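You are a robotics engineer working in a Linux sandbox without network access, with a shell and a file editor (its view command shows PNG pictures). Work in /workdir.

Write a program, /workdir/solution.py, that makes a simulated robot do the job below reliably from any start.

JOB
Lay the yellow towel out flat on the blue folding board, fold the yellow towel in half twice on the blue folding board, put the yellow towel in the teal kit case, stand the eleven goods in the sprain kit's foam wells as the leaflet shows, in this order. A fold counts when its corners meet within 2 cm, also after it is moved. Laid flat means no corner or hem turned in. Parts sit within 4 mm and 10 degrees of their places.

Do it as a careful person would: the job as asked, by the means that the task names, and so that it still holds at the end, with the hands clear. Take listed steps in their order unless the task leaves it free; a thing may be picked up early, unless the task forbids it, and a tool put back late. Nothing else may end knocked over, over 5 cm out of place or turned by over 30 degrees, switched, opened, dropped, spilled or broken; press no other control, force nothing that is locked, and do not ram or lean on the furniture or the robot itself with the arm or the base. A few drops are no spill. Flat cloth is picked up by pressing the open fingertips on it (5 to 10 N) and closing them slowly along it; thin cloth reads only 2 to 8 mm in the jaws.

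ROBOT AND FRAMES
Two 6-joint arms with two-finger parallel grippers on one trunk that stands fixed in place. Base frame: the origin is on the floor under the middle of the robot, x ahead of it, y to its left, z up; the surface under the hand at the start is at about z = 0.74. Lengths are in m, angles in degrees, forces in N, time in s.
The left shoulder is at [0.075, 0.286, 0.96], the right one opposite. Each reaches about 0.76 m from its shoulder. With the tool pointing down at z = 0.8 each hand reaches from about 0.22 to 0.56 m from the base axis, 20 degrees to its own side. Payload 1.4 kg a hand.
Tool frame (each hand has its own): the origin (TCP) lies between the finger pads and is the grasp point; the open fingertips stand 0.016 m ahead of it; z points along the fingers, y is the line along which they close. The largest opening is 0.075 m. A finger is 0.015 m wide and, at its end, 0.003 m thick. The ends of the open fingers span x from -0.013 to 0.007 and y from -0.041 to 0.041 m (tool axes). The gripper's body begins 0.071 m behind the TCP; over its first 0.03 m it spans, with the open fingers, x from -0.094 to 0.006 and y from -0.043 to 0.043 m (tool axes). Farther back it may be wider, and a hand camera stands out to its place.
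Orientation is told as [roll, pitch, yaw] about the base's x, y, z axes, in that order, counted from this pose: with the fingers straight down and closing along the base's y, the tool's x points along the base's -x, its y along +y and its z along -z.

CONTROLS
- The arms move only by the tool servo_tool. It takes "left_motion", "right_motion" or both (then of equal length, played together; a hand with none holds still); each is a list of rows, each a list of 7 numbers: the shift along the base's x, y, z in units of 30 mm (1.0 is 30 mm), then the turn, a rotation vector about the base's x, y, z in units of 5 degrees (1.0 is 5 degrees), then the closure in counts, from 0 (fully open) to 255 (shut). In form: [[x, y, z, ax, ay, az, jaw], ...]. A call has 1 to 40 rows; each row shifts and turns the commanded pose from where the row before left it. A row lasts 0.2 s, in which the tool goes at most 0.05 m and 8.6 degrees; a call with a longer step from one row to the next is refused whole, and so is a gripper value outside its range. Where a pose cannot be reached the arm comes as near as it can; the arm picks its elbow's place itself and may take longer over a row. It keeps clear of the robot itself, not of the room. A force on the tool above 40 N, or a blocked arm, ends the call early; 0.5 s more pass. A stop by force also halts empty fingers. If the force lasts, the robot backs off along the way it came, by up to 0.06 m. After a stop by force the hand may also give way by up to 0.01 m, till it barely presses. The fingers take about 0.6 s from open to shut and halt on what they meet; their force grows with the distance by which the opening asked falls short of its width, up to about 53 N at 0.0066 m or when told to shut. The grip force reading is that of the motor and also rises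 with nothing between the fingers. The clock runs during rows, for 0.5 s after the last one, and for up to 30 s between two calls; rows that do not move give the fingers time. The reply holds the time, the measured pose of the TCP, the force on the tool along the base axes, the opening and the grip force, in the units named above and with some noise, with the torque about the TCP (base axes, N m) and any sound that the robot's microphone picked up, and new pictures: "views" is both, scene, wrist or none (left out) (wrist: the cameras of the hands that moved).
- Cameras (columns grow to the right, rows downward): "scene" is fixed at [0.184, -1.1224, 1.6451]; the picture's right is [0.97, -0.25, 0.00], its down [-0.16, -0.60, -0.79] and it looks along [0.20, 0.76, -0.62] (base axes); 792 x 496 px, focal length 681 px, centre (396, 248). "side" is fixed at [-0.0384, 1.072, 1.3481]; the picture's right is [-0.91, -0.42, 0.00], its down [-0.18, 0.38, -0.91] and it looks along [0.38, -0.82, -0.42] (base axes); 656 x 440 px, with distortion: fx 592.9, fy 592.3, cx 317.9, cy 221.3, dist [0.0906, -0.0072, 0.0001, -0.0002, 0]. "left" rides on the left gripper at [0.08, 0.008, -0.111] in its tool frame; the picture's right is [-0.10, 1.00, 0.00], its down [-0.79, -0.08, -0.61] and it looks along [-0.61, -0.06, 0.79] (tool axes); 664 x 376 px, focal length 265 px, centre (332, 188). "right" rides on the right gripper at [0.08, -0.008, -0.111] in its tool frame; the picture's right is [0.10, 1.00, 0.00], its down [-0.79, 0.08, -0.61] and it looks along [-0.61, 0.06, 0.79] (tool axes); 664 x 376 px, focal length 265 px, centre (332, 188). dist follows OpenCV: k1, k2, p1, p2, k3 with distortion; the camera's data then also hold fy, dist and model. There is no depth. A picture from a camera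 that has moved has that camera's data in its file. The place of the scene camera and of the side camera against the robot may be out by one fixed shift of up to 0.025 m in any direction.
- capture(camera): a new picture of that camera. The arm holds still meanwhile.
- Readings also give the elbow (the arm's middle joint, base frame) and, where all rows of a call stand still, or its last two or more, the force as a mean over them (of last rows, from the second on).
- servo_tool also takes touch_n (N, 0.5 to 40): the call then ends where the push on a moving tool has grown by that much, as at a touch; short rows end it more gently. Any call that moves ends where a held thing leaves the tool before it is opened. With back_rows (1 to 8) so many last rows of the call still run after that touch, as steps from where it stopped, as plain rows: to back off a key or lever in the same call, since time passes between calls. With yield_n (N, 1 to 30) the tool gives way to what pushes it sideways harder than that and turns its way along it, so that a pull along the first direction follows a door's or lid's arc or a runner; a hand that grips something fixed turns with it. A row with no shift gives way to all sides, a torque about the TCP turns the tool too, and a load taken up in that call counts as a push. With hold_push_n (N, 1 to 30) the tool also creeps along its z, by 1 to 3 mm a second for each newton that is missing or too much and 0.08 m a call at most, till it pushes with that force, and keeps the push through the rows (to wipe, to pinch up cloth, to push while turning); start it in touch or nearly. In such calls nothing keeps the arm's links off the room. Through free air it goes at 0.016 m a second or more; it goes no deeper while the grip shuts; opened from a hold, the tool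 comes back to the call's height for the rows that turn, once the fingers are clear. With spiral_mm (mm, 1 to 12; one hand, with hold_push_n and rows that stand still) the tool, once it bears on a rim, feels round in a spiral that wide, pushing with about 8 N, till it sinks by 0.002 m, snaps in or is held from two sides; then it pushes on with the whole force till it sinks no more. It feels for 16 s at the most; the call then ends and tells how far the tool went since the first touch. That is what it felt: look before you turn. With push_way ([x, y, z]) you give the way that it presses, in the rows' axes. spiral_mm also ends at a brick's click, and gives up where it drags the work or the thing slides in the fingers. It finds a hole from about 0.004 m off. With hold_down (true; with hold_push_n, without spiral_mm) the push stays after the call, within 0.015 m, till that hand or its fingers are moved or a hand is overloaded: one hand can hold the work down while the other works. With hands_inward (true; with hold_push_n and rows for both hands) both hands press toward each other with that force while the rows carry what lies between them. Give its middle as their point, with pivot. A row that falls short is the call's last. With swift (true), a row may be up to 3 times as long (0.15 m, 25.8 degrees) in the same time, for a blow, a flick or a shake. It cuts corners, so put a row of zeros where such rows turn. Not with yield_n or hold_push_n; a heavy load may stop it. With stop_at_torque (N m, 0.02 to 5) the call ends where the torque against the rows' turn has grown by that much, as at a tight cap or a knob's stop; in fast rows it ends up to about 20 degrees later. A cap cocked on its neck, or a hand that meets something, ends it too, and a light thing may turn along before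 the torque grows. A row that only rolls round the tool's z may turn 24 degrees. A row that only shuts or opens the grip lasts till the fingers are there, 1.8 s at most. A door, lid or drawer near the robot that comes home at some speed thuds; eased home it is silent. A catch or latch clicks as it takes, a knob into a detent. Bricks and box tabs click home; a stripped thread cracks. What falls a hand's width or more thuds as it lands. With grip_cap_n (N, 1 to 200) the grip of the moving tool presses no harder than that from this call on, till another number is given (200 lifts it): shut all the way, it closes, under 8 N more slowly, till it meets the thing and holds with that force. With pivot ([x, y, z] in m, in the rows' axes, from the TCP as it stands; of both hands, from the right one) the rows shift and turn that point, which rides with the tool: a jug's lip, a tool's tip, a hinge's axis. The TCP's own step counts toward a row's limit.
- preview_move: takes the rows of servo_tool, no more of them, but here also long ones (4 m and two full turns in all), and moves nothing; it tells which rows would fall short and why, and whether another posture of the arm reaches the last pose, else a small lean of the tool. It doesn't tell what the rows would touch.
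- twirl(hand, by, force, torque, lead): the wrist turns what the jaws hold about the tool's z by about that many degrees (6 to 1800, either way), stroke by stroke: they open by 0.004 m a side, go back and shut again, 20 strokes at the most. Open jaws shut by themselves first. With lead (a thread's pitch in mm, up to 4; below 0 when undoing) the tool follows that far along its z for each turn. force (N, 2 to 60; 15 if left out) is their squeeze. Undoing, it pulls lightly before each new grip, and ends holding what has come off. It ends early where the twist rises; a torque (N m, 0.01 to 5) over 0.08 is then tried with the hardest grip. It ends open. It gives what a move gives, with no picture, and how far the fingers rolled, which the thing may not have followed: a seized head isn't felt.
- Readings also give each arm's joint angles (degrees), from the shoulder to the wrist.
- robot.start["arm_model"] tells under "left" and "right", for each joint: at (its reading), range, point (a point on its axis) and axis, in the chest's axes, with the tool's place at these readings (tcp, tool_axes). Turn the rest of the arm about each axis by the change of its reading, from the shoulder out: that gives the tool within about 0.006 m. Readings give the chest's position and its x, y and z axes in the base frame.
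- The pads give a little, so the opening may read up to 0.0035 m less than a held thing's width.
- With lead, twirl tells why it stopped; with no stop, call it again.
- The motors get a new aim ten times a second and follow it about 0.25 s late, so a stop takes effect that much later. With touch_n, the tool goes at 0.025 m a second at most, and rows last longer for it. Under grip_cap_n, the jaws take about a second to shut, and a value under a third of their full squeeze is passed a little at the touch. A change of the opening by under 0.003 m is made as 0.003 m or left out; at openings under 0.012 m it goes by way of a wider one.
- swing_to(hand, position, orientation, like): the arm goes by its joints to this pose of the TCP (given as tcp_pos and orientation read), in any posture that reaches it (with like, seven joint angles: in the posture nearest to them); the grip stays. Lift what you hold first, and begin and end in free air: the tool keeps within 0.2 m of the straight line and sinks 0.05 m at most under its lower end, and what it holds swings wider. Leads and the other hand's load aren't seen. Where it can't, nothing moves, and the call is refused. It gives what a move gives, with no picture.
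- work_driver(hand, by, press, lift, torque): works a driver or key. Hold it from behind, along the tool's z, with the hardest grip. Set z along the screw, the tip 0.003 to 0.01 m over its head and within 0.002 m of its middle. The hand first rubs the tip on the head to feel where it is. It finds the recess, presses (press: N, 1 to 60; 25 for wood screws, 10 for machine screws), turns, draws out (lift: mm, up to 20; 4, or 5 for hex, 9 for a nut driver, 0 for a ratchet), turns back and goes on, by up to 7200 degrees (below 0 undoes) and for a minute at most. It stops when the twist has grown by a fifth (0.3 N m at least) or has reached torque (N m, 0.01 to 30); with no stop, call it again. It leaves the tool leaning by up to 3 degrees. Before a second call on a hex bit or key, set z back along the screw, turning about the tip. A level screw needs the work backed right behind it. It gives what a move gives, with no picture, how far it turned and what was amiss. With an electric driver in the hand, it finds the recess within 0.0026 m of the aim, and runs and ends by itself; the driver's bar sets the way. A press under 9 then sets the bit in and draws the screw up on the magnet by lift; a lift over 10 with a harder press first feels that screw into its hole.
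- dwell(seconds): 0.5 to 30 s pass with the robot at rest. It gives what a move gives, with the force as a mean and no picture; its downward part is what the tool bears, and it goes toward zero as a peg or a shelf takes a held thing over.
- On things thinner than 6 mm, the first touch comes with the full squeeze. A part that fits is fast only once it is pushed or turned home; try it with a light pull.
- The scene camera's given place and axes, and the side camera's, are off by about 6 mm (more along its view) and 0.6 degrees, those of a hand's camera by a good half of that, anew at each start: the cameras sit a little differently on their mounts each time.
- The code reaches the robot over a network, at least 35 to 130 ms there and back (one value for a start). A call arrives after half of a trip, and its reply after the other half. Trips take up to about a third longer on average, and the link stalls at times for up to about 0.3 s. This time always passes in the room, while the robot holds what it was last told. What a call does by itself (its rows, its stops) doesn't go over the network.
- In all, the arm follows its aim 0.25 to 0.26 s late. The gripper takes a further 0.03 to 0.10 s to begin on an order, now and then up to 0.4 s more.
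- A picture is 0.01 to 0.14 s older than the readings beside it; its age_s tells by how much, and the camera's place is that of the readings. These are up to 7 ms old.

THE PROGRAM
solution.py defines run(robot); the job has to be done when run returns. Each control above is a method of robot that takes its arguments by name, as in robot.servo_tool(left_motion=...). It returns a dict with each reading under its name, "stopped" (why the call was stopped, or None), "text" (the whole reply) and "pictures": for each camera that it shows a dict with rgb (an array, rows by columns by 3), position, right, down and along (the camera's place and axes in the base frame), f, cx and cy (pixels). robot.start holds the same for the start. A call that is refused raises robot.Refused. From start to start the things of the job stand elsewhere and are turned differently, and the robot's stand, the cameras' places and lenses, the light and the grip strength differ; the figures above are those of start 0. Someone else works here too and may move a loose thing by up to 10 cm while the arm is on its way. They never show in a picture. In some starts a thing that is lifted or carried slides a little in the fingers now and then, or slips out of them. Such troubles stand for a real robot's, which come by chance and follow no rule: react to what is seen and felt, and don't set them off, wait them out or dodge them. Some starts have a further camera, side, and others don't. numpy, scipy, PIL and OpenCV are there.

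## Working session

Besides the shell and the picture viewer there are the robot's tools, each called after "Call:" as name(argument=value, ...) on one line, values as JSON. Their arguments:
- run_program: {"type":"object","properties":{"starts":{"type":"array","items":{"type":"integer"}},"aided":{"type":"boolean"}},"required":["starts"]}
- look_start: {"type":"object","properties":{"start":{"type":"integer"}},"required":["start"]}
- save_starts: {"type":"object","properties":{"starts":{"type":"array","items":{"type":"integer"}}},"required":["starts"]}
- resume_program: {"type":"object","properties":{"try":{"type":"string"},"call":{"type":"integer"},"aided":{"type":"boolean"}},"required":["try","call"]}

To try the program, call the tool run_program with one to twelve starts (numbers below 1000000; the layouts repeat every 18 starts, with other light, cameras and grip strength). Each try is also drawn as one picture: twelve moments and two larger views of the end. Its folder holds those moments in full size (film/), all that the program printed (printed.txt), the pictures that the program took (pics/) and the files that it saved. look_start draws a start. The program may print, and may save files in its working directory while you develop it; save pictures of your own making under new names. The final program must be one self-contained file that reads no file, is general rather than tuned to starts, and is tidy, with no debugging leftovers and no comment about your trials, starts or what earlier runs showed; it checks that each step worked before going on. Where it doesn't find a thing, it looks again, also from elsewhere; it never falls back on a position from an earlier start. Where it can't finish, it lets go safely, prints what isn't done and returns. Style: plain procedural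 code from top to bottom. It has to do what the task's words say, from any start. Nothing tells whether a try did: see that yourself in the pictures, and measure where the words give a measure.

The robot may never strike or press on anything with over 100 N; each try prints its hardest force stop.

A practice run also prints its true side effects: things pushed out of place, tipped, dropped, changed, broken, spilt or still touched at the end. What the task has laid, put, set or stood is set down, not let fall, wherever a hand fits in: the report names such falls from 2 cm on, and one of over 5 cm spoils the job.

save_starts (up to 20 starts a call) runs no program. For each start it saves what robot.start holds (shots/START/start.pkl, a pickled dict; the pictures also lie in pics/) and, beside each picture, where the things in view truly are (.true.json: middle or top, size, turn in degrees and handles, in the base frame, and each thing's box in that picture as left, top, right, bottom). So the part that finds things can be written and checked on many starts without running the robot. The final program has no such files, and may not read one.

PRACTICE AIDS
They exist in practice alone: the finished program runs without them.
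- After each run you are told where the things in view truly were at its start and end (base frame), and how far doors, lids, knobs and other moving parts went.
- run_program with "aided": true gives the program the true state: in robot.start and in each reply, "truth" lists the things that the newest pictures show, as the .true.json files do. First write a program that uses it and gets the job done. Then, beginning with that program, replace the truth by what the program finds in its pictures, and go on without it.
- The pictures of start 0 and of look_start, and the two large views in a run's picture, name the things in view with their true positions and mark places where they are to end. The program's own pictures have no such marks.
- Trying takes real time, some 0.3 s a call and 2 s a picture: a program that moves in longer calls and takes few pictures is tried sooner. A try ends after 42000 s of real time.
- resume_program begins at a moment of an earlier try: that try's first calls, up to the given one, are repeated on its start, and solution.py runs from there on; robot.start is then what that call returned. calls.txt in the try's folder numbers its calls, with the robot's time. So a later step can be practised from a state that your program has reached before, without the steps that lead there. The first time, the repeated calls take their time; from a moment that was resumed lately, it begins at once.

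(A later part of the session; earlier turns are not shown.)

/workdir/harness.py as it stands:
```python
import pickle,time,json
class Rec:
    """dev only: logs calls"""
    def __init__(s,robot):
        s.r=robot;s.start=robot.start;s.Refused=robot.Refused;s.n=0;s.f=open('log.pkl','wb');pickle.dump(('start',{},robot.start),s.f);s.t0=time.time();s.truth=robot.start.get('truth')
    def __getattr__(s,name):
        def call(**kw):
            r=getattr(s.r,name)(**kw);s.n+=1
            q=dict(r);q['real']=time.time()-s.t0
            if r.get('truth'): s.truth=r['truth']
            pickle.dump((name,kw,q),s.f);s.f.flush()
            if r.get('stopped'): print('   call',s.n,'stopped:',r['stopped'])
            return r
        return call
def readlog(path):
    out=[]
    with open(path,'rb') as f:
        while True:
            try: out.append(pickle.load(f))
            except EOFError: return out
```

```bash
cd /workdir; cat src/c_move.py src/h_run.py
```

```text
# ------------------------------------------------------------------------------------------------ motion
# The joints stick, so each one is aimed ahead of its goal by its friction. A small filter for each joint
# keeps track of that friction and of where the motors are aimed.

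def jaw_count(width):
    return float(np.clip(255 * (1 - width / OPEN), 0, 255))


def rows_for(hand, path, widths, push):
    """Rows that lead the motors along a path of joint angles, and how far each joint last turns one way."""
    q, friction, rows, run = S.q[hand], S.friction[hand], [], np.zeros(6)
    give = push @ jacobian(hand, q) / STIFFNESS
    play = np.clip((inverse(hand, S.aim[hand]) - q) / friction, -1, 1)
    beyond = inverse(hand, S.aim[hand]) - q - play * friction
    for goal, width in zip(path, widths):
        play = np.clip(play + (goal - q) / (0.06 * DEG), -1, 1)
        run = np.where(run * (goal - q) >= 0, run, 0) + goal - q
        beyond = np.where(goal == q, beyond, give)
        q, last, S.aim[hand] = goal, S.aim[hand], forward(hand, goal + friction * play + beyond)
        turn = vector_of(S.aim[hand][1] @ last[1].T)
        rows.append([*(S.aim[hand][0] - last[0]) / 0.03, *turn / (5 * DEG), jaw_count(width)])
    return np.array(rows), run


def learn_friction(hand, run, travel):
    aim, ways = inverse(hand, S.aim[hand]), np.sign(run)
    for j in np.flatnonzero(np.abs(run) > 0.3 * DEG):
        change = min(travel[j] / (15 * DEG), 1) + 0.05
        doubt = S.doubt[hand][j] + np.diag([1, 0.2]) * change * (0.2 * JOINT_FRICTION[j]) ** 2
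        slope = np.array([1, ways[j]])
        gain = doubt @ slope / (slope @ doubt @ slope + (0.04 * DEG + 0.07 * JOINT_FRICTION[j]) ** 2)
        surprise = aim[j] - S.q[hand][j] - ways[j] * S.friction[hand][j]
        change = np.clip(gain[1] * surprise, -0.15 * JOINT_FRICTION[j], 0.15 * JOINT_FRICTION[j])
        S.friction[hand][j] = np.clip(S.friction[hand][j] + change, 0.5 * JOINT_FRICTION[j], 1.5 * JOINT_FRICTION[j])
        S.doubt[hand][j] = doubt - np.outer(gain, slope @ doubt)
        aim[j] -= gain[0] * surprise
    S.aim[hand] = forward(hand, aim)


def split_rows(rows):
    """The same motion, with every row that is too long for one step cut into parts."""
    sizes = np.max([np.maximum(norm(r[:, :3]) / 1.6, norm(r[:, 3:6]) / 1.65) for r in rows.values()], 0)
    parts = np.maximum(np.ceil(sizes), 1).astype(int)
    return {hand: np.repeat(r / np.c_[np.tile(parts[:, None], 6), np.ones(len(r))], parts, 0)
            for hand, r in rows.items()}


def send(rows, **options):
    """Play rows for one hand or both; tells whether they ran to their end."""
    rows = split_rows(rows)
    for first in range(0, len(next(iter(rows.values()))), 40):
        motions = {hand + "_motion": r[first:first + 40].tolist() for hand, r in rows.items()}
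        take_readings(S.robot.servo_tool(**motions, **options))
        if S.reply["stopped"] or "out of reach" in S.reply["text"]:
            return False
    return True


def follow(paths, widths=None, free=True, pushes=None, **options):
    """Move one hand or both along paths of joint angles, with the openings and pushes that go with them."""
    rows, runs, before = {}, {}, S.q
    for hand, path in paths.items():
        width = np.broadcast_to((widths or {}).get(hand, S.jaw[hand]), len(path))
        rows[hand], runs[hand] = rows_for(hand, path, width, pushes[hand] if pushes else np.zeros(3))
        S.jaw[hand] = width[-1]
    done = send(rows, **options)
    for hand, run in runs.items():
        S.play[hand] = np.where(np.abs(run) > 0.3 * DEG, np.sign(run), S.play[hand])
        if not done:
            S.aim[hand] = forward(hand, S.q[hand] + (0 if S.reply["stopped"] else S.friction[hand] * S.play[hand]))
        if not done or "hold_push_n" in options:
            S.doubt[hand][:, 0, 0] += (2 * DEG) ** 2
        elif free and not pushes:
            learn_friction(hand, run, np.abs(S.q[hand] - before[hand]))
    return done


def pursue(paths, widths=None, **options):
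    """Follow paths to their ends, going on where an arm only lags, and swerving where it comes too near the robot."""
    paths = {hand: np.array(path) for hand, path in paths.items()}
    widths = {hand: np.broadcast_to((widths or {}).get(hand, S.jaw[hand]), len(path)) for hand, path in paths.items()}
    for _ in range(5):
        if follow(paths, widths, **options):
            return True
        stop = S.reply["stopped"]
        if stop and "blocked" not in stop and "left the tool" not in stop:
            break
        if any(S.jaw[hand] == 0 and opening(hand) < 0.001 for hand in paths):
            break
        reached = sum(norm(path - S.q[hand]) for hand, path in paths.items()).argmin() + (not stop)
        if not stop and all(norm(forward(hand, path[-1])[0] - forward(hand, S.q[hand])[0]) < 0.02
                            for hand, path in paths.items()):
            return True
        for hand, path in paths.items():
            paths[hand], widths[hand] = path[min(reached, len(path) - 1):], widths[hand][min(reached, len(path) - 1):]
            if "robot's body" in S.reply["text"]:
                fading = np.maximum(1 - np.arange(len(paths[hand])) / 8, 0)[:, None]
                paths[hand] = paths[hand] + fading * (np.linalg.pinv(jacobian(hand, S.q[hand])) @ [0.012, 0, 0])
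    return False


def shares_of(length, stride, ease):
    """How far along a way each row ends; the last rows get shorter when easing out."""
    last = [step for step in (0.002, 0.006, 0.015) if ease and step < stride]
    while sum(last) >= length and last:
        last.pop()
    count = int(np.ceil((length - sum(last)) / stride + 1e-9))
    return np.cumsum([(length - sum(last)) / count + 1e-9] * count + last[::-1]) / (length + 1e-9 * count)


def way_between(hand, a, b):
    """The length of a move, in which turns of the tool and of the joints count as well."""
    turns = np.abs(joints_for(hand, b) - joints_for(hand, a)) * [0.3, 0.4, 0.35, 0.3, 0.3, 0.3]
    return max(norm(b[0] - a[0]), 0.3 * norm(vector_of(b[1] @ a[1].T)), turns.max())


def paths_through(plans, stride):
    """Joint paths for one hand or both in straight lines through their poses, `stride` at most in each row."""
    now = {hand: tool_pose(hand) for hand in plans}
    paths = {hand: [] for hand in plans}
    legs = list(zip(*plans.values()))
    for poses, leg_stride in zip(legs, np.broadcast_to(stride, len(legs))):
        length = max(way_between(hand, now[hand], pose) for hand, pose in zip(plans, poses))
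        for hand, pose in zip(plans, poses):
            shares = shares_of(length, leg_stride, poses is legs[-1])
            paths[hand] += [joints_for(hand, blend(now[hand], pose, share)) for share in shares]
            now[hand] = pose
    return paths


def glide(plans, stride=0.03, widths=None, **options):
    return follow(paths_through(plans, stride), widths, **options)


def settle(poses, within):
    """Aim again for as long as the hands stand too far beside their poses."""
    for _ in range(3):
        off = {hand: [pose] for hand, pose in poses.items() if norm((pose[0] - tool_pose(hand)[0])[:2]) > within}
        if not off or not glide(off, 0.01):
            break


def swing(poses, widths=None):
    """Move one hand or both through free air, each joint evenly."""
    length = max(way_between(hand, tool_pose(hand), pose) for hand, pose in poses.items())
    shares = shares_of(length, 0.04, True)[:, None]
    return follow({hand: S.q[hand] + (joints_for(hand, pose) - S.q[hand]) * shares
                   for hand, pose in poses.items()}, widths)


def work_jaws(widths, **options):
    """Change the openings row by row while the hands stay where they are."""
    return follow({hand: [S.q[hand]] * len(widths[hand]) for hand in widths}, widths, **options)


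def bear_down(hands, force):
    """Aim the motors so that the hands press straight down on what they touch, without sliding."""
    rows = {}
    for hand in hands:
        give = -force * jacobian(hand, S.q[hand])[2] / STIFFNESS + S.friction[hand] * np.eye(6)[1]
        last, S.aim[hand] = S.aim[hand], forward(hand, S.q[hand] + give)
        step = np.r_[(S.aim[hand][0] - last[0]) / 0.03, vector_of(S.aim[hand][1] @ last[1].T) / (5 * DEG)]
        rows[hand] = np.tile(np.r_[step / 3, jaw_count(S.jaw[hand])], (3, 1))
    send(rows)


def shifted(pose, shift):
    return pose[0] + shift, pose[1]


def look(camera):
    picture = S.robot.capture(camera=camera)["pictures"][camera]
    if camera in HANDS:
        tcp, axes = read_pose(S.reply, camera)
        place, turn = S.mount[camera]
        S.mount[camera] = place + np.clip(axes.T @ (picture["position"] - tcp) - place, -7e-4, 7e-4) / 5, turn
    view = make_view(camera, picture)
    locate(view)
    if camera in HANDS:
        S.slack[camera] = view.slack[:6]
    return view


# ---------------------------------------------------------------------------------------- choosing poses

def strain_of(hand, q):
    """A cost for postures near the joints' ends or with a stretched elbow."""
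    room = room_of(hand, q)
    return np.where(room > 1.5 * DEG, np.maximum(1 - room / (14 * DEG), 0) ** 2, np.inf)


def leaning(heading, toward, tilt, roll=0.0):
    """Tool axes that close across `heading`, rolled about it, with the fingers leaning toward another heading."""
    return rot_z(toward) @ rot_y(-tilt) @ rot_z(heading - toward) @ rot_x(roll) @ POINTING_DOWN


def hand_corners(hand, width):
    """Points that bound a hand and its camera, in the tool's axes, without the fingertips."""
    finger = np.vstack([(FINGER[:8] + FINGER[4:12]) / 2, FINGER[4:]]) + [0, width / 2, 0]
    camera = S.mount[hand][0] + stack(*combinations(*[(-0.012, 0.012)] * 3))
    return np.vstack([finger, finger * [1, -1, 1], PALM, camera])


def furniture_gap(points):
    """The free distance from points down to the board or the case's rim, and ahead to the leaflet."""
    local = to_frame(S.x[CASE], points)
    over_case = (outside_box(local, CASE_HALF) < 0.008) & (outside_box(local - BAY_MIDDLE, BAY_HALF) > -0.006)
    ahead = S.x[BOARD][0] + BOARD_HALF[0] + 0.02 + 0.35 * (points[..., 2] - TABLE_Z) - points[..., 0]
    return np.minimum(points[..., 2] - np.where(over_case, RIM_Z, BOARD_Z), ahead).min(-1)


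def easiest(hand, tip, axes, cost, width, other=None):
    """The easiest of these tool axes for having the fingertips at a point; gives the pose and its cost."""
    places = np.broadcast_to(tip - axes @ FINGERTIPS, axes.shape[:-1])
    q = joints_for(hand, (places, axes))
    cost = cost + 2 * strain_of(hand, q)
    best = np.argsort(cost)[:600]
    corners = placed(hand_corners(hand, width), (places[best], axes[best]))
    if other is not None:
        gap = arm_gap(hand, q[best], other)
        cost[best] += np.where(gap > -0.04, np.minimum(gap / 0.03, 0) ** 2, np.inf)
    cost[best[(furniture_gap(corners) < 0.003) | (body_gap(hand, q[best]) < 0)]] = np.inf
    best = best[cost[best].argmin()]
    return (places[best], axes[best]), cost[best]


def pose_for_tip(hand, tip, heading, roll=0.0, tilt=10 * DEG):
    """The easiest pose with the fingertips at a point, closing about across a heading, and its cost."""
    turns, leans, tilts = combinations(np.arange(-90, 91, 10) * DEG, np.array([-25, 0, 25]) * DEG,
                                       np.arange(-45, 88, 3) * DEG)
    axes = leaning(heading + turns, bearing(hand, tip) + leans, tilts, roll)
    return easiest(hand, tip, axes, turns ** 2 + 0.3 * leans ** 2 + 0.7 * (tilts - tilt) ** 2, 0.03)


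def tip_of(hand):
    tcp, axes = tool_pose(hand)
    return tcp + axes @ FINGERTIPS


def heading_now(hand):
    return heading_of(tool_pose(hand)[1][:, 1]) - np.pi / 2


def roll_now(hand):
    return np.arcsin(tool_pose(hand)[1][2, 1])


def sight_error(camera, points):
    """About how far off points on the table come out when seen from a camera's place."""
    sight = camera - points
    steep = np.maximum(sight[..., 2] / norm(sight), 0.05)
    return np.hypot(0.0045 * norm(sight), 0.004 * np.sqrt(1 - steep ** 2)) / steep


def viewpoint(hand, points, lowest, tried=()):
    """A pose from which a hand's camera sees as many of the points as it can, closely and steeply."""
    middle = (points.min(0) + points.max(0)) / 2
    turns, tilts, distances, columns, rows = combinations(
        np.arange(-90, 91, 22.5) * DEG, np.arange(-24, 66, 8) * DEG, np.geomspace(0.17, 0.6, 9),
        [-0.6, 0, 0.6], [-0.45, -0.2])
    axes = attitude(bearing(hand, middle) + turns, tilts)
    place, turn = camera_mount(hand, S.x)
    cameras = middle - turned(axes @ turn, unit(stack(columns, rows, 1))) * distances[:, None]
    places = cameras - axes @ place
    q = joints_for(hand, (places, axes))
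    fit = np.isfinite(strain_of(hand, q)) & (np.minimum(places[:, 2], cameras[:, 2] - 0.02) > lowest)
    fit &= (body_gap(hand, q) > 0.02) & (arm_gap(hand, q, S.q[OTHER[hand]]) > 0)
    fit &= np.all([norm(places - place) > 0.04 for place in tried], 0)
    fit[fit] = furniture_gap(placed(hand_corners(hand, OPEN), (places[fit], axes[fit]))) > 0.025
    if not fit.any():
        raise Stuck("there is no place to look from")
    axes, places, cameras, q = axes[fit], places[fit], cameras[fit, None], q[fit]
    local = (points - cameras) @ axes @ turn
    uv = S.lens[hand][1] + S.lens[hand][0] * local[..., :2] / np.maximum(local[..., 2:], 1e-3)
    hidden = grow(hand_outline(hand, OPEN), 6).astype(np.float32)
    seen = in_sight(SimpleNamespace(centre=S.lens[hand][1], hidden=hidden), uv) & (uv[..., 1] > 10)
    seen &= ~behind_beam(cameras, points)
    errors = np.where(seen, np.minimum(sight_error(cameras, points), 0.009), 0.012).mean(1)
    best = (errors / 0.002 + strain_of(hand, q) + 0.15 * np.abs(q - S.q[hand]).max(1)).argmin()
    return places[best], axes[best]


def arm_balls(hand, q):
    """The centres of balls that roughly cover an arm: its forearm, its wrist, its hand and its camera."""
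    elbow, joint, centre, tcp, axes = arm_points(hand, q)
    links = [elbow + (joint - elbow) * share for share in (0, 0.25, 0.5, 0.75, 1)] + [centre]
    parts = [(-0.044, 0, -0.115), (-0.044, 0, -0.06), (-0.01, 0.04, -0.015), (-0.01, -0.04, -0.015), S.mount[hand][0]]
    return np.stack(links + [tcp + axes @ part for part in parts], -2)


def arm_gap(hand, q, other_q):
    """How much closer an arm in these postures may come to the other arm with room to spare."""
    radii = np.array([0.12, 0.12, 0.11, 0.1, 0.1, 0.1, 0.085, 0.085, 0.055, 0.055, 0.045])
    apart = norm(arm_balls(hand, q)[..., None, :] - arm_balls(OTHER[hand], other_q))
    return (apart - radii - radii[:, None]).min((-1, -2))


def body_gap(hand, q):
    """How much closer a hand in these postures may come to the robot's beam, post and shoulder."""
    centres, radii = arm_balls(hand, q)[..., 5:, :], np.array([0.06, 0.055, 0.068, 0.03, 0.03, 0.042])
    shoulder = centres - S.base[hand]
    shoulder[..., 2] = np.maximum(shoulder[..., 2] - 0.05, 0)
    gaps = [outside_box(centres - BEAM_MIDDLE, BEAM_HALF), norm(centres[..., :2]) - 0.05, norm(shoulder) - 0.056]
    return (np.min(gaps, 0) - radii).min(-1)


def rest_pose(hand):
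    heading = 40 * DEG * SIDE[hand]
    return at_height(S.base[hand][:2] + 0.27 * direction(heading), 1.02), attitude(heading, 10 * DEG)


def travel(hand, pose, width=None):
    """Go to a pose through free air, first rising if the hand is low; tells whether it got there."""
    if tool_pose(hand)[0][2] < BOARD_Z + 0.08:
        glide({hand: [shifted(tool_pose(hand), (BOARD_Z + 0.11 - tool_pose(hand)[0][2]) * UP)]})
    return swing({hand: pose}, None if width is None else {hand: width})


def park(hand):
    """Take a hand out of the way, moving the other one first if that hinders it."""
    if norm(tool_pose(hand)[0] - rest_pose(hand)[0]) > 0.03 and not travel(hand, rest_pose(hand), OPEN):
        for each in (OTHER[hand], hand):
            travel(each, rest_pose(each), OPEN)


def look_at(hand, points, lowest, tried):
    """A picture of some points from a place that has not been tried yet."""
    pose = viewpoint(hand, points, lowest, tried)
    tried.append(pose[0])
    travel(hand, pose, 0 if S.held else OPEN)
    return look(hand)


def patch(middle, half):
    return level_grid(middle, half, np.min(half) / 3).reshape(-1, 2)


def find_case(hand):
    """Make sure of the case's place with a hand's camera."""
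    tried = []
    for _ in range(4):
        view = look_at(hand, at_height(from_frame(S.x[CASE], patch((0, 0), CASE_HALF + 0.02)), RIM_Z), 0.93, tried)
        if not view.case_seen:
            views = [view, look("scene")]
            S.x[CASE] = rough_place(views, CASE_HALF, FOAM_Z, "teal", S.x[CASE][2] + np.arange(-60, 61, 5) * DEG)
            S.cov[CASE, CASE] += np.diag([0.02, 0.02, 0.1]) ** 2
            locate(view)
        if view.case_seen:
            return view
    raise Stuck("the case is not to be found")


# ----------------------------------------------------------------------------------------------- the job

def clear_hands():
    """Set down whatever is still held, and take both hands out of the way."""
    if S.held:
        with suppress(Missed):
            set_down()
    else:
        give_up_grips()
    if S.goods:
        cross_over(rest_pose("right"), OPEN)
    for hand in HANDS:
        park(hand)


def run(robot):
    set_up(robot)
    undone = ["folding the towel and putting it in the case", "standing the goods in their wells"]
    try:
        begin_calibration(robot.start["pictures"])
        for step in (pack_towel, stand_goods):
            step()
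            undone.pop(0)
    except (Stuck, robot.Refused) as trouble:
        print(f"Not done: {' and '.join(undone)} ({trouble}).")
    clear_hands()
```

```bash
cd /workdir; cat gooddev.py gl.py offline.py lib.py devlib.py
```

```text
# dev wrappers for the goods
DEVG=SimpleNamespace(n=0,case=None,limit=205*60)
def T_case(): return [t for t in (S.robot.truth or []) if t['name']=='teal kit case' and 'centre' in t]
def mine(p): return at_height(from_frame(np.r_[S.x[CASE][:2],S.x[BOARD][2]],np.array(p[:2])-DEVG.case),p[2])
def mm(v): return str((np.asarray(v)*1000).round().astype(int).tolist()).replace(', ',',')
def W(*a): print(*a,end=' ',file=F,flush=True)
def true_of(good,within=.03):
    if DEVG.case is None: return None
    c=middle_of(good);T=[t for t in S.robot.truth if t['name'].endswith(good.kind) and norm(mine(t['centre'])-c)<within]
    return min(T,key=lambda t:norm(mine(t['centre'])-c)) if T else None
def err(good,within=.03):
    t=true_of(good,within);return '?' if t is None else mm(middle_of(good)-mine(t['centre']))+'%d/%d'%(np.arccos(min(good.axes[2,2],1))/DEG,t['tilt'])
@wrapper('look_at_goods')
def _(old):
    view=old();DEVG.n+=1;f=sys._getframe(2);tag=f.f_code.co_name
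    if T_case(): DEVG.case=np.array(T_case()[0]['centre'][:2])
    pickle.dump(dict(view=slim(view),tag=tag,T=S.robot.truth,x=S.x,goods=S.goods,target=S.held,tool=tool_pose('right'),width=opening('right'),filled=S.filled,case_seen=view.case_seen,call=S.robot.n),open('g%03d.pkl'%DEVG.n,'wb'));return view
@wrapper('see_goods')
def _(old,view,fallen=()):
    before=list(S.goods);old(view,fallen);new=[g for g in S.goods if not any(g is b for b in before)];gone=[g for g in before if not any(g is b for b in S.goods)]
    if not S.handled: W('s%d+%d'%(DEVG.n,len(new)));new=[g for g in new if DEVG.case is not None and true_of(g,.008) is None]
    for g in new: W('NEW%d'%DEVG.n,g.kind,mm(g.foot[:2]),err(g),'m%.2f'%g.match)
    for g in gone: W('GONE%d'%DEVG.n,g.kind,mm(g.foot[:2]),err(g))
@wrapper('plan_for')
def _(old,index):
    if time.time()-S.robot.t0>DEVG.limit: raise Stuck('dev time')
    p=old(index);W('\n%d%s%s t%d c%.1f g%d #%d'%(index,p.good.kind[:3],'*' if p.index is None else '',np.arccos(-p.take[1][2,2])/DEG*np.sign(p.take[1][2,0]),p.cost,DEVG.n+1,S.robot.n));DEVG.good=p.good;return p
@wrapper('work_jaws')
def _(old,widths,**k):
    if 'grip_cap_n' in k: g=DEVG.good;W('see',err(g))
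    r=old(widths,**k)
    if 'grip_cap_n' in k: W('w%.0f'%(opening('right')*1000))
    return r
@wrapper('look_in_hand')
def _(old):
    h=S.held.hold;v=old();W('|%d%d%s'%(v.located,v.case_seen,'' if S.held.hold is not h else 'NOFIT'),err(S.held));return v
@wrapper('has_entered')
def _(old,good,index):
    r=old(good,index);W('in' if r else 'OUT'+mm(good.foot-well_place(index).foot));return r
@wrapper('check_seated')
def _(old,good,view):
    n=DEVG.n;old(good,view);last=len(S.filled)==11 and DEVG.__dict__.get('full');DEVG.full=len(S.filled)==11
    if not last or DEVG.n>n or good.well is None: W('=>',good.kind[:3] if last else '','ok' if good.well is not None else 'LOOSE','+%d'%(DEVG.n-n) if DEVG.n>n else '',err(good),'t%d r%d'%(S.reply['clock'],(time.time()-S.robot.t0)/60))
@wrapper('follow')
def _(old,*a,**k):
    r=old(*a,**k)
    if not r and 'hold_push_n' not in k: W('{#%d %s}'%(S.robot.n,(S.reply['stopped'] or '')[15:70] or re.findall(r'\(row \d+: ([^;]*); short by ([\d.]+)',S.reply['text'])[:1]))
    return r
def _init(self,*a): Exception.__init__(self,*a);W('MISSED(%s)'%a[0])
Missed.__init__=_init
def knock(kind):
    S.search,S.handled,S.missed,S.looked_from=np.array([.4,-.3]),False,[],[];park('left');find_case('right');find_goods()
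    p=min((plan_move(g) for g in S.goods if g.kind==kind),key=lambda p:p.cost);DEVG.good=g=p.good;take(p);spots,c=free_spots(g);rng=np.random.default_rng(start_no())
    turns=(rot_z(HEADINGS[::2])[:,None]@rot_y(np.array([72*DEG]))[0]@rot_z(HEADINGS[::4])).reshape(-1,3,3)
    feet=spots[:,None]+.035*UP-(turns@(half_size(kind)*UP))
    cost=c[:,None]+hold_costs(g,SimpleNamespace(foot=feet,axes=turns),g.hold,.006)+rng.random(feet.shape[:2])+10*((turns@g.hold[1])[:,2,1])**2
    i,j=np.unravel_index(cost.argmin(),cost.shape);W('knock',cost.min())
    cross_over(pose_at(SimpleNamespace(foot=feet[i,j],axes=turns[j]),g.hold),0);work_jaws({'right':[.07]*4});S.held=None;S.goods=[]
    glide({'right':[shifted(tool_pose('right'),.06*UP)]});cross_over(rest_pose('right'),OPEN)
    old=globals()['find_goods']
    def f(): S.handled=True;globals()['find_goods']=old;old()
    globals()['find_goods']=f
# offline access to the goods pictures of a run
exec(open('/workdir/offline.py').read())
def recs(run,s,tag=None):
    for f in sorted(glob.glob(f'/workdir/runs/{run}_start{s}/g*.pkl')):
        d=SimpleNamespace(**pickle.load(open(f,'rb')));d.n=int(f[-7:-4])
        if tag is None or d.tag in tag.split(): yield d
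def crop(d,point,half,size=200,img=None):
    v=SimpleNamespace(**d.view) if isinstance(d.view,dict) else d.view;uv=project(v,point);r=max(half*v.f/norm(point-v.pose[0]),12)
    return cv2.resize(cv2.getRectSubPix((v.rgb if img is None else img).astype(np.float32),(int(2*r),int(2*r)),tuple((uv-.5).tolist())),(size,size),interpolation=cv2.INTER_CUBIC).clip(0,255).astype(np.uint8)
def sheet(ims,cols):
    ims=ims+[ims[0]*0]*(-len(ims)%cols);cv2.imwrite('/workdir/tmp/a.png',np.vstack([np.hstack(ims[i:i+cols]) for i in range(0,len(ims),cols)])[...,::-1])
STARTS22=[0,1,2,3,4,6,7,9,10,14,16,17]
def truths(d,case=[None]):
    """true goods of a record in my frame"""
    c=[t for t in d.T if t['name']=='teal kit case' and 'centre' in t]
    if c: case[0]=np.array(c[0]['centre'][:2])
    out=[]
    for t in d.T:
        k=t['name'].split()[-1]
        if k in GOODS and case[0] is not None:
            p=at_height(from_frame(np.r_[d.x[CASE][:2],d.x[BOARD][2]],np.array(t['centre'][:2])-case[0]),t['centre'][2])
            out.append(SimpleNamespace(kind=k,foot=p-GOODS[k][1]/2*UP,axes=rot_z((t['yaw']+90)*DEG+d.x[BOARD][2]),tilt=t['tilt'],centre=p,t=t))
    return out
import sys;sys.path.insert(0,'/workdir')
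exec(open('/workdir/lib.py').read())
from harness import *
import fake,glob
np.set_printoptions(precision=3,suppress=True,linewidth=220)
def first(run,s):
    with open(f'/workdir/runs/{run}_start{s}/log.pkl','rb') as f: return pickle.load(f)[2]
def boot(run,s):
    rb=SimpleNamespace(start=first(run,s));set_up(rb);begin_calibration(rb.start['pictures'])
def revive(d):
    v=SimpleNamespace(**d);v.rgb=v.rgb.astype(np.float32);v.hidden=v.hidden.astype(np.float32);v.shade=(cv2.GaussianBlur(v.rgb,(0,0),.7)+2)/v.gain.astype(np.float32);paint(v);return v
def load(run,s,m):
    d=pickle.load(open(f'/workdir/runs/{run}_start{s}/s%02d.pkl'%m,'rb'));S.x=d['x'];S.size=d['size']
    for h in HANDS: S.q[h]=joints_for(h,rest_pose(h))
    d['views']=[revive(v) for v in d['views']];d['extra']=[revive(v) for v in d['extra']];d['shape']=towel_shape(d['views'],d['layers']);return SimpleNamespace(**d)
import glob
SRC=''.join(open(f).read() for f in sorted(glob.glob('/workdir/src/[a-y]_*.py')))
open('/workdir/tmp/all.py','w').write(SRC)
exec(compile(SRC,'/workdir/tmp/all.py','exec'))
import os,sys
if '/runs/' not in os.getcwd() and os.path.exists('/workdir/tmp/a.png'): os.remove('/workdir/tmp/a.png')
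import sys,os,pickle,traceback
from harness import *
np.set_printoptions(precision=3,suppress=True,linewidth=220)
F=open('dev.txt','w') if '/runs/' in os.getcwd() else sys.stdout
def P(*a): print(*a,file=F,flush=True)
def start_no(): return int(os.getcwd().split('start')[-1].split('_')[0])
def true_towel():
    T=[t for t in (S.robot.truth or []) if 'towel' in t['name']]
    return T[0] if T else None
def map_image(shape,marks=(),T=None,title=''):
    g=level_grid(from_frame(S.x[CASE],BAY_MIDDLE) if 'bay' in title else S.x[BOARD],.23,.0015)[::-1,::-1];im=np.zeros(g.shape[:2]+(3,),np.float32)
    for v in shape.views[::-1]:
        uv=project(v,at_height(g,BOARD_Z+.002));m=in_sight(v,uv);im[m]=sample(v.rgb,uv)[m]
    im=np.ascontiguousarray(im.astype(np.uint8));px=lambda p:tuple(np.round((g[0,0]-np.asarray(p)[:2])[::-1]/.0015).astype(int).tolist())
    for p,c in zip(shape.outline[::2],shape.clear[::2]): cv2.circle(im,px(p),0,(0,255,0) if c else (255,0,255))
    for p in marks: cv2.drawMarker(im,px(p),(255,255,255),0,9)
    if T:
        for k,p in enumerate(T['own_corners']): cv2.circle(im,px(p),4,(255,0,0));cv2.putText(im,'%d:%d'%(k,p[2]*1000-746),tuple(np.array(px(p))+5),0,.35,(255,255,255))
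    cv2.putText(im,title,(3,12),0,.42,(255,80,80));return im
NOTE=[0]
def note(tag,shape=None,marks=()):
    T=true_towel();NOTE[0]+=1
    P(tag,'call',S.robot.n,'t',S.reply['clock'],'real %d'%(time.time()-S.robot.t0),'open',[opening(h) for h in HANDS],'spread %.2f views %s clear %.2f'%(shape.spread,[int(v.located) for v in shape.views],shape.clear.mean()) if shape else '',T and (T['lies_open'],T['own_corners']))
    if shape is not None: cv2.imwrite('m%02d.png'%NOTE[0],map_image(shape,marks,T,'%d %s %s'%(start_no(),tag,T and T['lies_open']))[...,::-1])
def snapshot(path=None):
    d={k:v for k,v in S.__dict__.items() if k!='robot'};d['_truth']=S.robot.truth;d['_n']=S.robot.n
    d['reply']={k:v for k,v in d['reply'].items() if k not in('pictures','arm_model')}
    pickle.dump(d,open(path or 'snap%03d.pkl'%S.robot.n,'wb'));P('snapshot',S.robot.n)
def restore(robot,path):
    S.__dict__.clear();d=pickle.load(open('/workdir/runs/'+path,'rb'));S.robot=robot;robot.truth=d.pop('_truth');robot.n=d.pop('_n');S.__dict__.update(d)
def run_no(): return int(os.path.basename(os.getcwd()).split('_')[0])
def shot(cam,tag):
    p=S.robot.capture(camera=cam)['pictures'][cam];NOTE[0]+=1;im=np.ascontiguousarray(p['rgb'][...,::-1])
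    if cam in HANDS: im=im[68:,178:486]
    cv2.putText(im,'%d %s %s'%(run_no(),cam,tag),(3,12),0,.42,(80,80,255));cv2.imwrite('m%02d.png'%NOTE[0],im)
def corners_true(): return np.array(true_towel()['own_corners'])
def report(tag,hands):
    S.robot.capture(camera='scene')
    P('  ',tag,[(h,np.sort((norm(corners_true()-tip_of(h))*1000).round())[:2],opening(h)) for h in hands])
def gaps(tag,shape):
    C=corners_true();D=norm(C[:,None]-C)*1000
    r=cv2.minAreaRect(shape.outline.astype(np.float32))
    P('GAPS',tag,np.sort(D[np.triu_indices(4,1)]).round(),'xy',np.sort(norm((C[:,None]-C)[...,:2])[np.triu_indices(4,1)]*1000).round()[[1,5]],((C-[0,0,.746])*1000).round().astype(int).tolist(),'rect',np.round(r[1],4),'sides',sides_of(four_corners(shape)))
def resume(robot,snap,n=None):
    restore(robot,snap);take_readings(robot.start)
    if n: robot.n=n
    for h in HANDS:
        S.aim[h]=forward(h,S.q[h]);S.doubt[h][:,0,0]+=(2*DEG)**2;S.jaw[h]=OPEN if opening(h)>.07 else opening(h) if opening(h)>.012 else 0
def wide(cam,tag):
    p=S.robot.capture(camera=cam)['pictures'][cam];NOTE[0]+=1;im=np.ascontiguousarray(p['rgb'][...,::-1])
    im=im[100:300,232:432] if cam in HANDS else im
    im=cv2.resize(im,(308,308),interpolation=cv2.INTER_CUBIC)
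    cv2.putText(im,'%d %s %s'%(run_no(),cam,tag),(3,12),0,.42,(80,80,255));cv2.imwrite('m%02d.png'%NOTE[0],im)
def watch(cam,point,half,tag):
    v=make_view(cam,S.robot.capture(camera=cam)['pictures'][cam]);NOTE[0]+=1
    uv=project(v,np.asarray(point,float));r=max(half*v.f/norm(point-v.pose[0]),12)
    im=cv2.resize(cv2.getRectSubPix(v.rgb,(int(2*r),int(2*r)),tuple(uv.tolist())),(308,308),interpolation=cv2.INTER_CUBIC).clip(0,255).astype(np.uint8)[...,::-1].copy()
    cv2.putText(im,'%d %s %s'%(run_no(),cam,tag),(3,12),0,.42,(80,80,255));cv2.imwrite('m%02d.png'%NOTE[0],im)
def full(cam,tag):
    p=S.robot.capture(camera=cam)['pictures'][cam];NOTE[0]+=1;im=cv2.resize(np.ascontiguousarray(p['rgb'][:300,150:514,::-1]),(308,308),interpolation=cv2.INTER_AREA)
    cv2.putText(im,'%d %s %s'%(run_no(),cam,tag),(3,12),0,.42,(80,80,255));cv2.imwrite('m%02d.png'%NOTE[0],im)
```

```bash
cd /workdir; ls runs | tail -30; ls runs/028_start74 | head -30; head -c 1500 runs/028_start74/calls.txt; echo; tail -20 runs/028_start74/dev.txt | cut -c1-700; cat tmp/r74.py; df -h /workdir | tail -1
```

```text
026_start23
026_start24
026_start27
026_start28
026_start29
026_start31
027_start36
027_start37
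027_start38
027_start39
027_start40
027_start41
027_start42
027_start43
027_start44
027_start45
027_start46
027_start49
028_start65
028_start66
028_start67
028_start68
028_start69
028_start70
028_start71
028_start72
028_start73
028_start74
028_start75
028_start76
calls.txt
dev.txt
film
film.png
g001.pkl
g002.pkl
g003.pkl
g004.pkl
g005.pkl
g006.pkl
g007.pkl
g008.pkl
g009.pkl
g010.pkl
g011.pkl
g012.pkl
g013.pkl
g014.pkl
g015.pkl
g016.pkl
g017.pkl
g018.pkl
g019.pkl
g020.pkl
g021.pkl
g022.pkl
g023.pkl
g024.pkl
g025.pkl
g026.pkl
1 4.1 s servo_tool
2 6.8 s servo_tool
3 6.9 s capture
4 9.7 s servo_tool
5 9.8 s capture
6 14.8 s servo_tool
7 14.9 s capture
8 17.1 s servo_tool
9 18.3 s servo_tool
10 26.1 s servo_tool
11 27.7 s servo_tool
12 27.9 s capture
13 36.7 s servo_tool
14 38.7 s servo_tool
15 43.2 s servo_tool
16 43.4 s capture
17 45.7 s servo_tool
18 45.8 s capture
19 50.2 s servo_tool
20 50.3 s capture
21 52.6 s servo_tool
22 53.8 s servo_tool
23 60.8 s servo_tool
24 62.6 s servo_tool
25 62.7 s capture
26 71.2 s servo_tool
27 74.2 s servo_tool
28 76.8 s servo_tool
29 76.9 s capture
30 79.4 s servo_tool
31 79.5 s capture
32 81.5 s servo_tool
33 82.8 s servo_tool
34 89.8 s servo_tool
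35 91.2 s servo_tool
36 91.3 s capture
37 100.1 s servo_tool
38 102.9 s servo_tool
39 104.1 s servo_tool
40 107.3 s servo_tool
41 114.2 s servo_tool
42 116.9 s servo_tool
43 117.0 s capture
44 120.7 s servo_tool
45 120.8 s capture
46 123.9 s servo_tool
47 124.0 s capture
48 129.6 s servo_tool
49 136.2 s servo_tool
50 136.3 s capture
51 136.6 s capture
52 139.1 s servo_tool
53 140.3 s servo_tool
54 147.3 s servo_tool
55 149.1 s servo_tool
56 149.2 s capture
57 152.7 s servo_tool
58 152.8 s capture
59 153.1 s capture
60 157.0 s servo_tool
61 158.4 s servo_tool
62 158.5 s capture
63 161.8 s servo_tool
64 168.4 s servo_tool
65 172.1 s servo_tool
66 172.2 s capture
67 175.1 s servo_tool
68 175.2 s capture
69 178.7 s servo_tool
70 178.8 s capture
71 183.1 s servo_tool
72 183.2 s capture
73 188.2 s servo_tool
74 188.3 s captu
held l 11.8 d[112 116]

[bay m18 c282 t647 r109 sp0.23/0.26 v11] [ 5 16] [[451, 78, 7], [451, 76, 1], [453, 67, 18], [452, 83, 13]] [0.141 0.146]
snapshot 282
top h7 [ -1. -15.] true 16 [[-4, -9], [-4, -7], [-3, -2], [-1, -17]]
gap 15.0
stage 3 True
s1+6 NEW1 bandage [452,-181] [-6,-5,0]0/0 m0.61 NEW1 jar [629,-343] [-9,-2,0]0/0 m0.79 NEW1 roll [587,-241] [-9,-4,0]0/0 m0.63 s2+2 s3+1 s4+0 s5+0 s6+1 s7+0 s8+0 s9+0 s10+1 
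0ban t-42 c1.9 g11 #307 see [0,0,0]0/0 w41 |11 [1,1,-1]11/12 |11 [0,1,-1]0/2 in {#321 [("the arm can't take that pose from this posture", '0.0')]} =>  ok  [-1,2,0]0/0 t738 r117 
1ban t-35 c1.3 g15 #323 see [0,-1,0]0/0 w41 |11 [1,1,-1]11/12 |11 [1,1,-2]0/1 in {#337 [("the arm can't take that pose from this posture", '0.0')]} =>  ok  [0,2,0]0/0 t768 r120 
2jar t-27 c0.6 g19 #339 see [-2,-2,0]0/0 w38 |11 [-3,-1,4]11/12 |11 [-3,0,2]4/1 OUT[10,3,17] |11 [-3,0,2]13/8 |11 [-4,0,1]4/7 in =>  ok  [1,1,0]0/0 t824 r124 
3can t-29 c1.0 g26 #366 see [1,0,0]0/0 w34 |11 [0,0,0]10/10 |11 [0,1,-1]1/0 in {#382 [("the arm can't take that pose from this posture", '0.0')]} =>  ok  [1,1,0]0/0 t856 r126 
4rol t-32 c1.3 g30 #384 see [-1,-2,0]0/0 w41 |11 [0,-1,1]11/11 |10 [0,-1,1]1/3 in {#399 [("the arm can't take that pose from this posture", '0.0')]} =>  ok  [0,1,0]0/0 t890 r129 
5rol t-25 c1.0 g34 #401 see [-2,-2,0]0/0 w41 |11 [-1,-1,1]12/13 |11 [0,-1,1]1/1 OUT[6,-4,15] |11 [-1,-1,1]12/11 |11 [0,-2,1]1/1 in {#421 [("the arm can't take that pose from this posture", '0.0')]} =>  ok  [-1,0,0]0/0 t938 r132 
6box t-25 c1.0 g40 #423 see [-2,-1,0]0/0 w21 |11 [-1,0,1]9/12 |11 [-2,0,1]0/5 OUT[0,-1,13] |11 [-1,0,1]10/16 |11 [-1,1,1]3/8 OUT[-1,1,11] |11 [-1,0,1]23/8 |11 [0,0,-1]1/10 OUT[7,3,16] |11 [1,0,-1]11/8 |10 [2,0,-5]1/12 in {#459 [("the arm can't take that pose from this posture", '0.0')]} =>  ok  [12,0,-4]0/59 t1015 r141 
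7via t-19 c0.4 g50 #461 see [0,1,0]0/0 w15 |11 [0,0,1]16/17 |11 [1,-1,0]2/1 in {#475 [("the arm can't take that pose from this posture", '0.0')]} =>  ok +1 [-1,0,0]0/0 t1055 r145 
8via t-17 c0.3 g55 #479 see [0,2,0]0/0 w15 |11 [1,0,0]16/17 |10 [0,0,-1]1/1 in =>  ok  [2,0,0]0/0 t1088 r148 
9via t-14 c0.2 g59 #494 see [-1,0,0]0/0 w15 |10 [1,1,-1]16/15 |00 [-1,1,0]1/1 in {#507 [("the arm can't take that pose from this posture", '0.0')]} =>  ok  [1,0,0]0/0 t1119 r151 
10via t-17 c0.6 g63 #509 see [1,1,0]0/0 w15 |10 [1,2,0]15/16 |00 [-1,1,-2]2/1 in {#522 [("the arm can't take that pose from this posture", '0.0')]} =>  ok  [1,2,0]0/0 t1148 r153 => box ok +1 [12,0,-4]0/59 t1158 r154 
DONE
import pickle,numpy as np,cv2,sys
ims=[]
for g in (40,41,42,43,44,45,46,47,48,49,67,68):
    try: d=pickle.load(open(f'/workdir/runs/028_start74/g{g:03d}.pkl','rb'))
    except Exception as e: print(g,e);ims.append(ims[-1]*0);continue
    im=d['view']['rgb'][...,::-1].copy()
    T=[t for t in d['T'] if 'box' in t['name']]
    print(g,d['tag'],d['call'],round(d['width'],4),[(t['centre'],t.get('tilt'),t.get('yaw',t.get('turn'))) for t in T])
    cv2.putText(im,f'g{g} {d["tag"]}',(10,25),0,.8,(0,0,255),2);ims.append(im)
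cv2.imwrite('/workdir/tmp/a.png',np.vstack([np.hstack(ims[i:i+3]) for i in (0,3,6,9)]))
/dev/vda        252G   20G   62G  25% /
```

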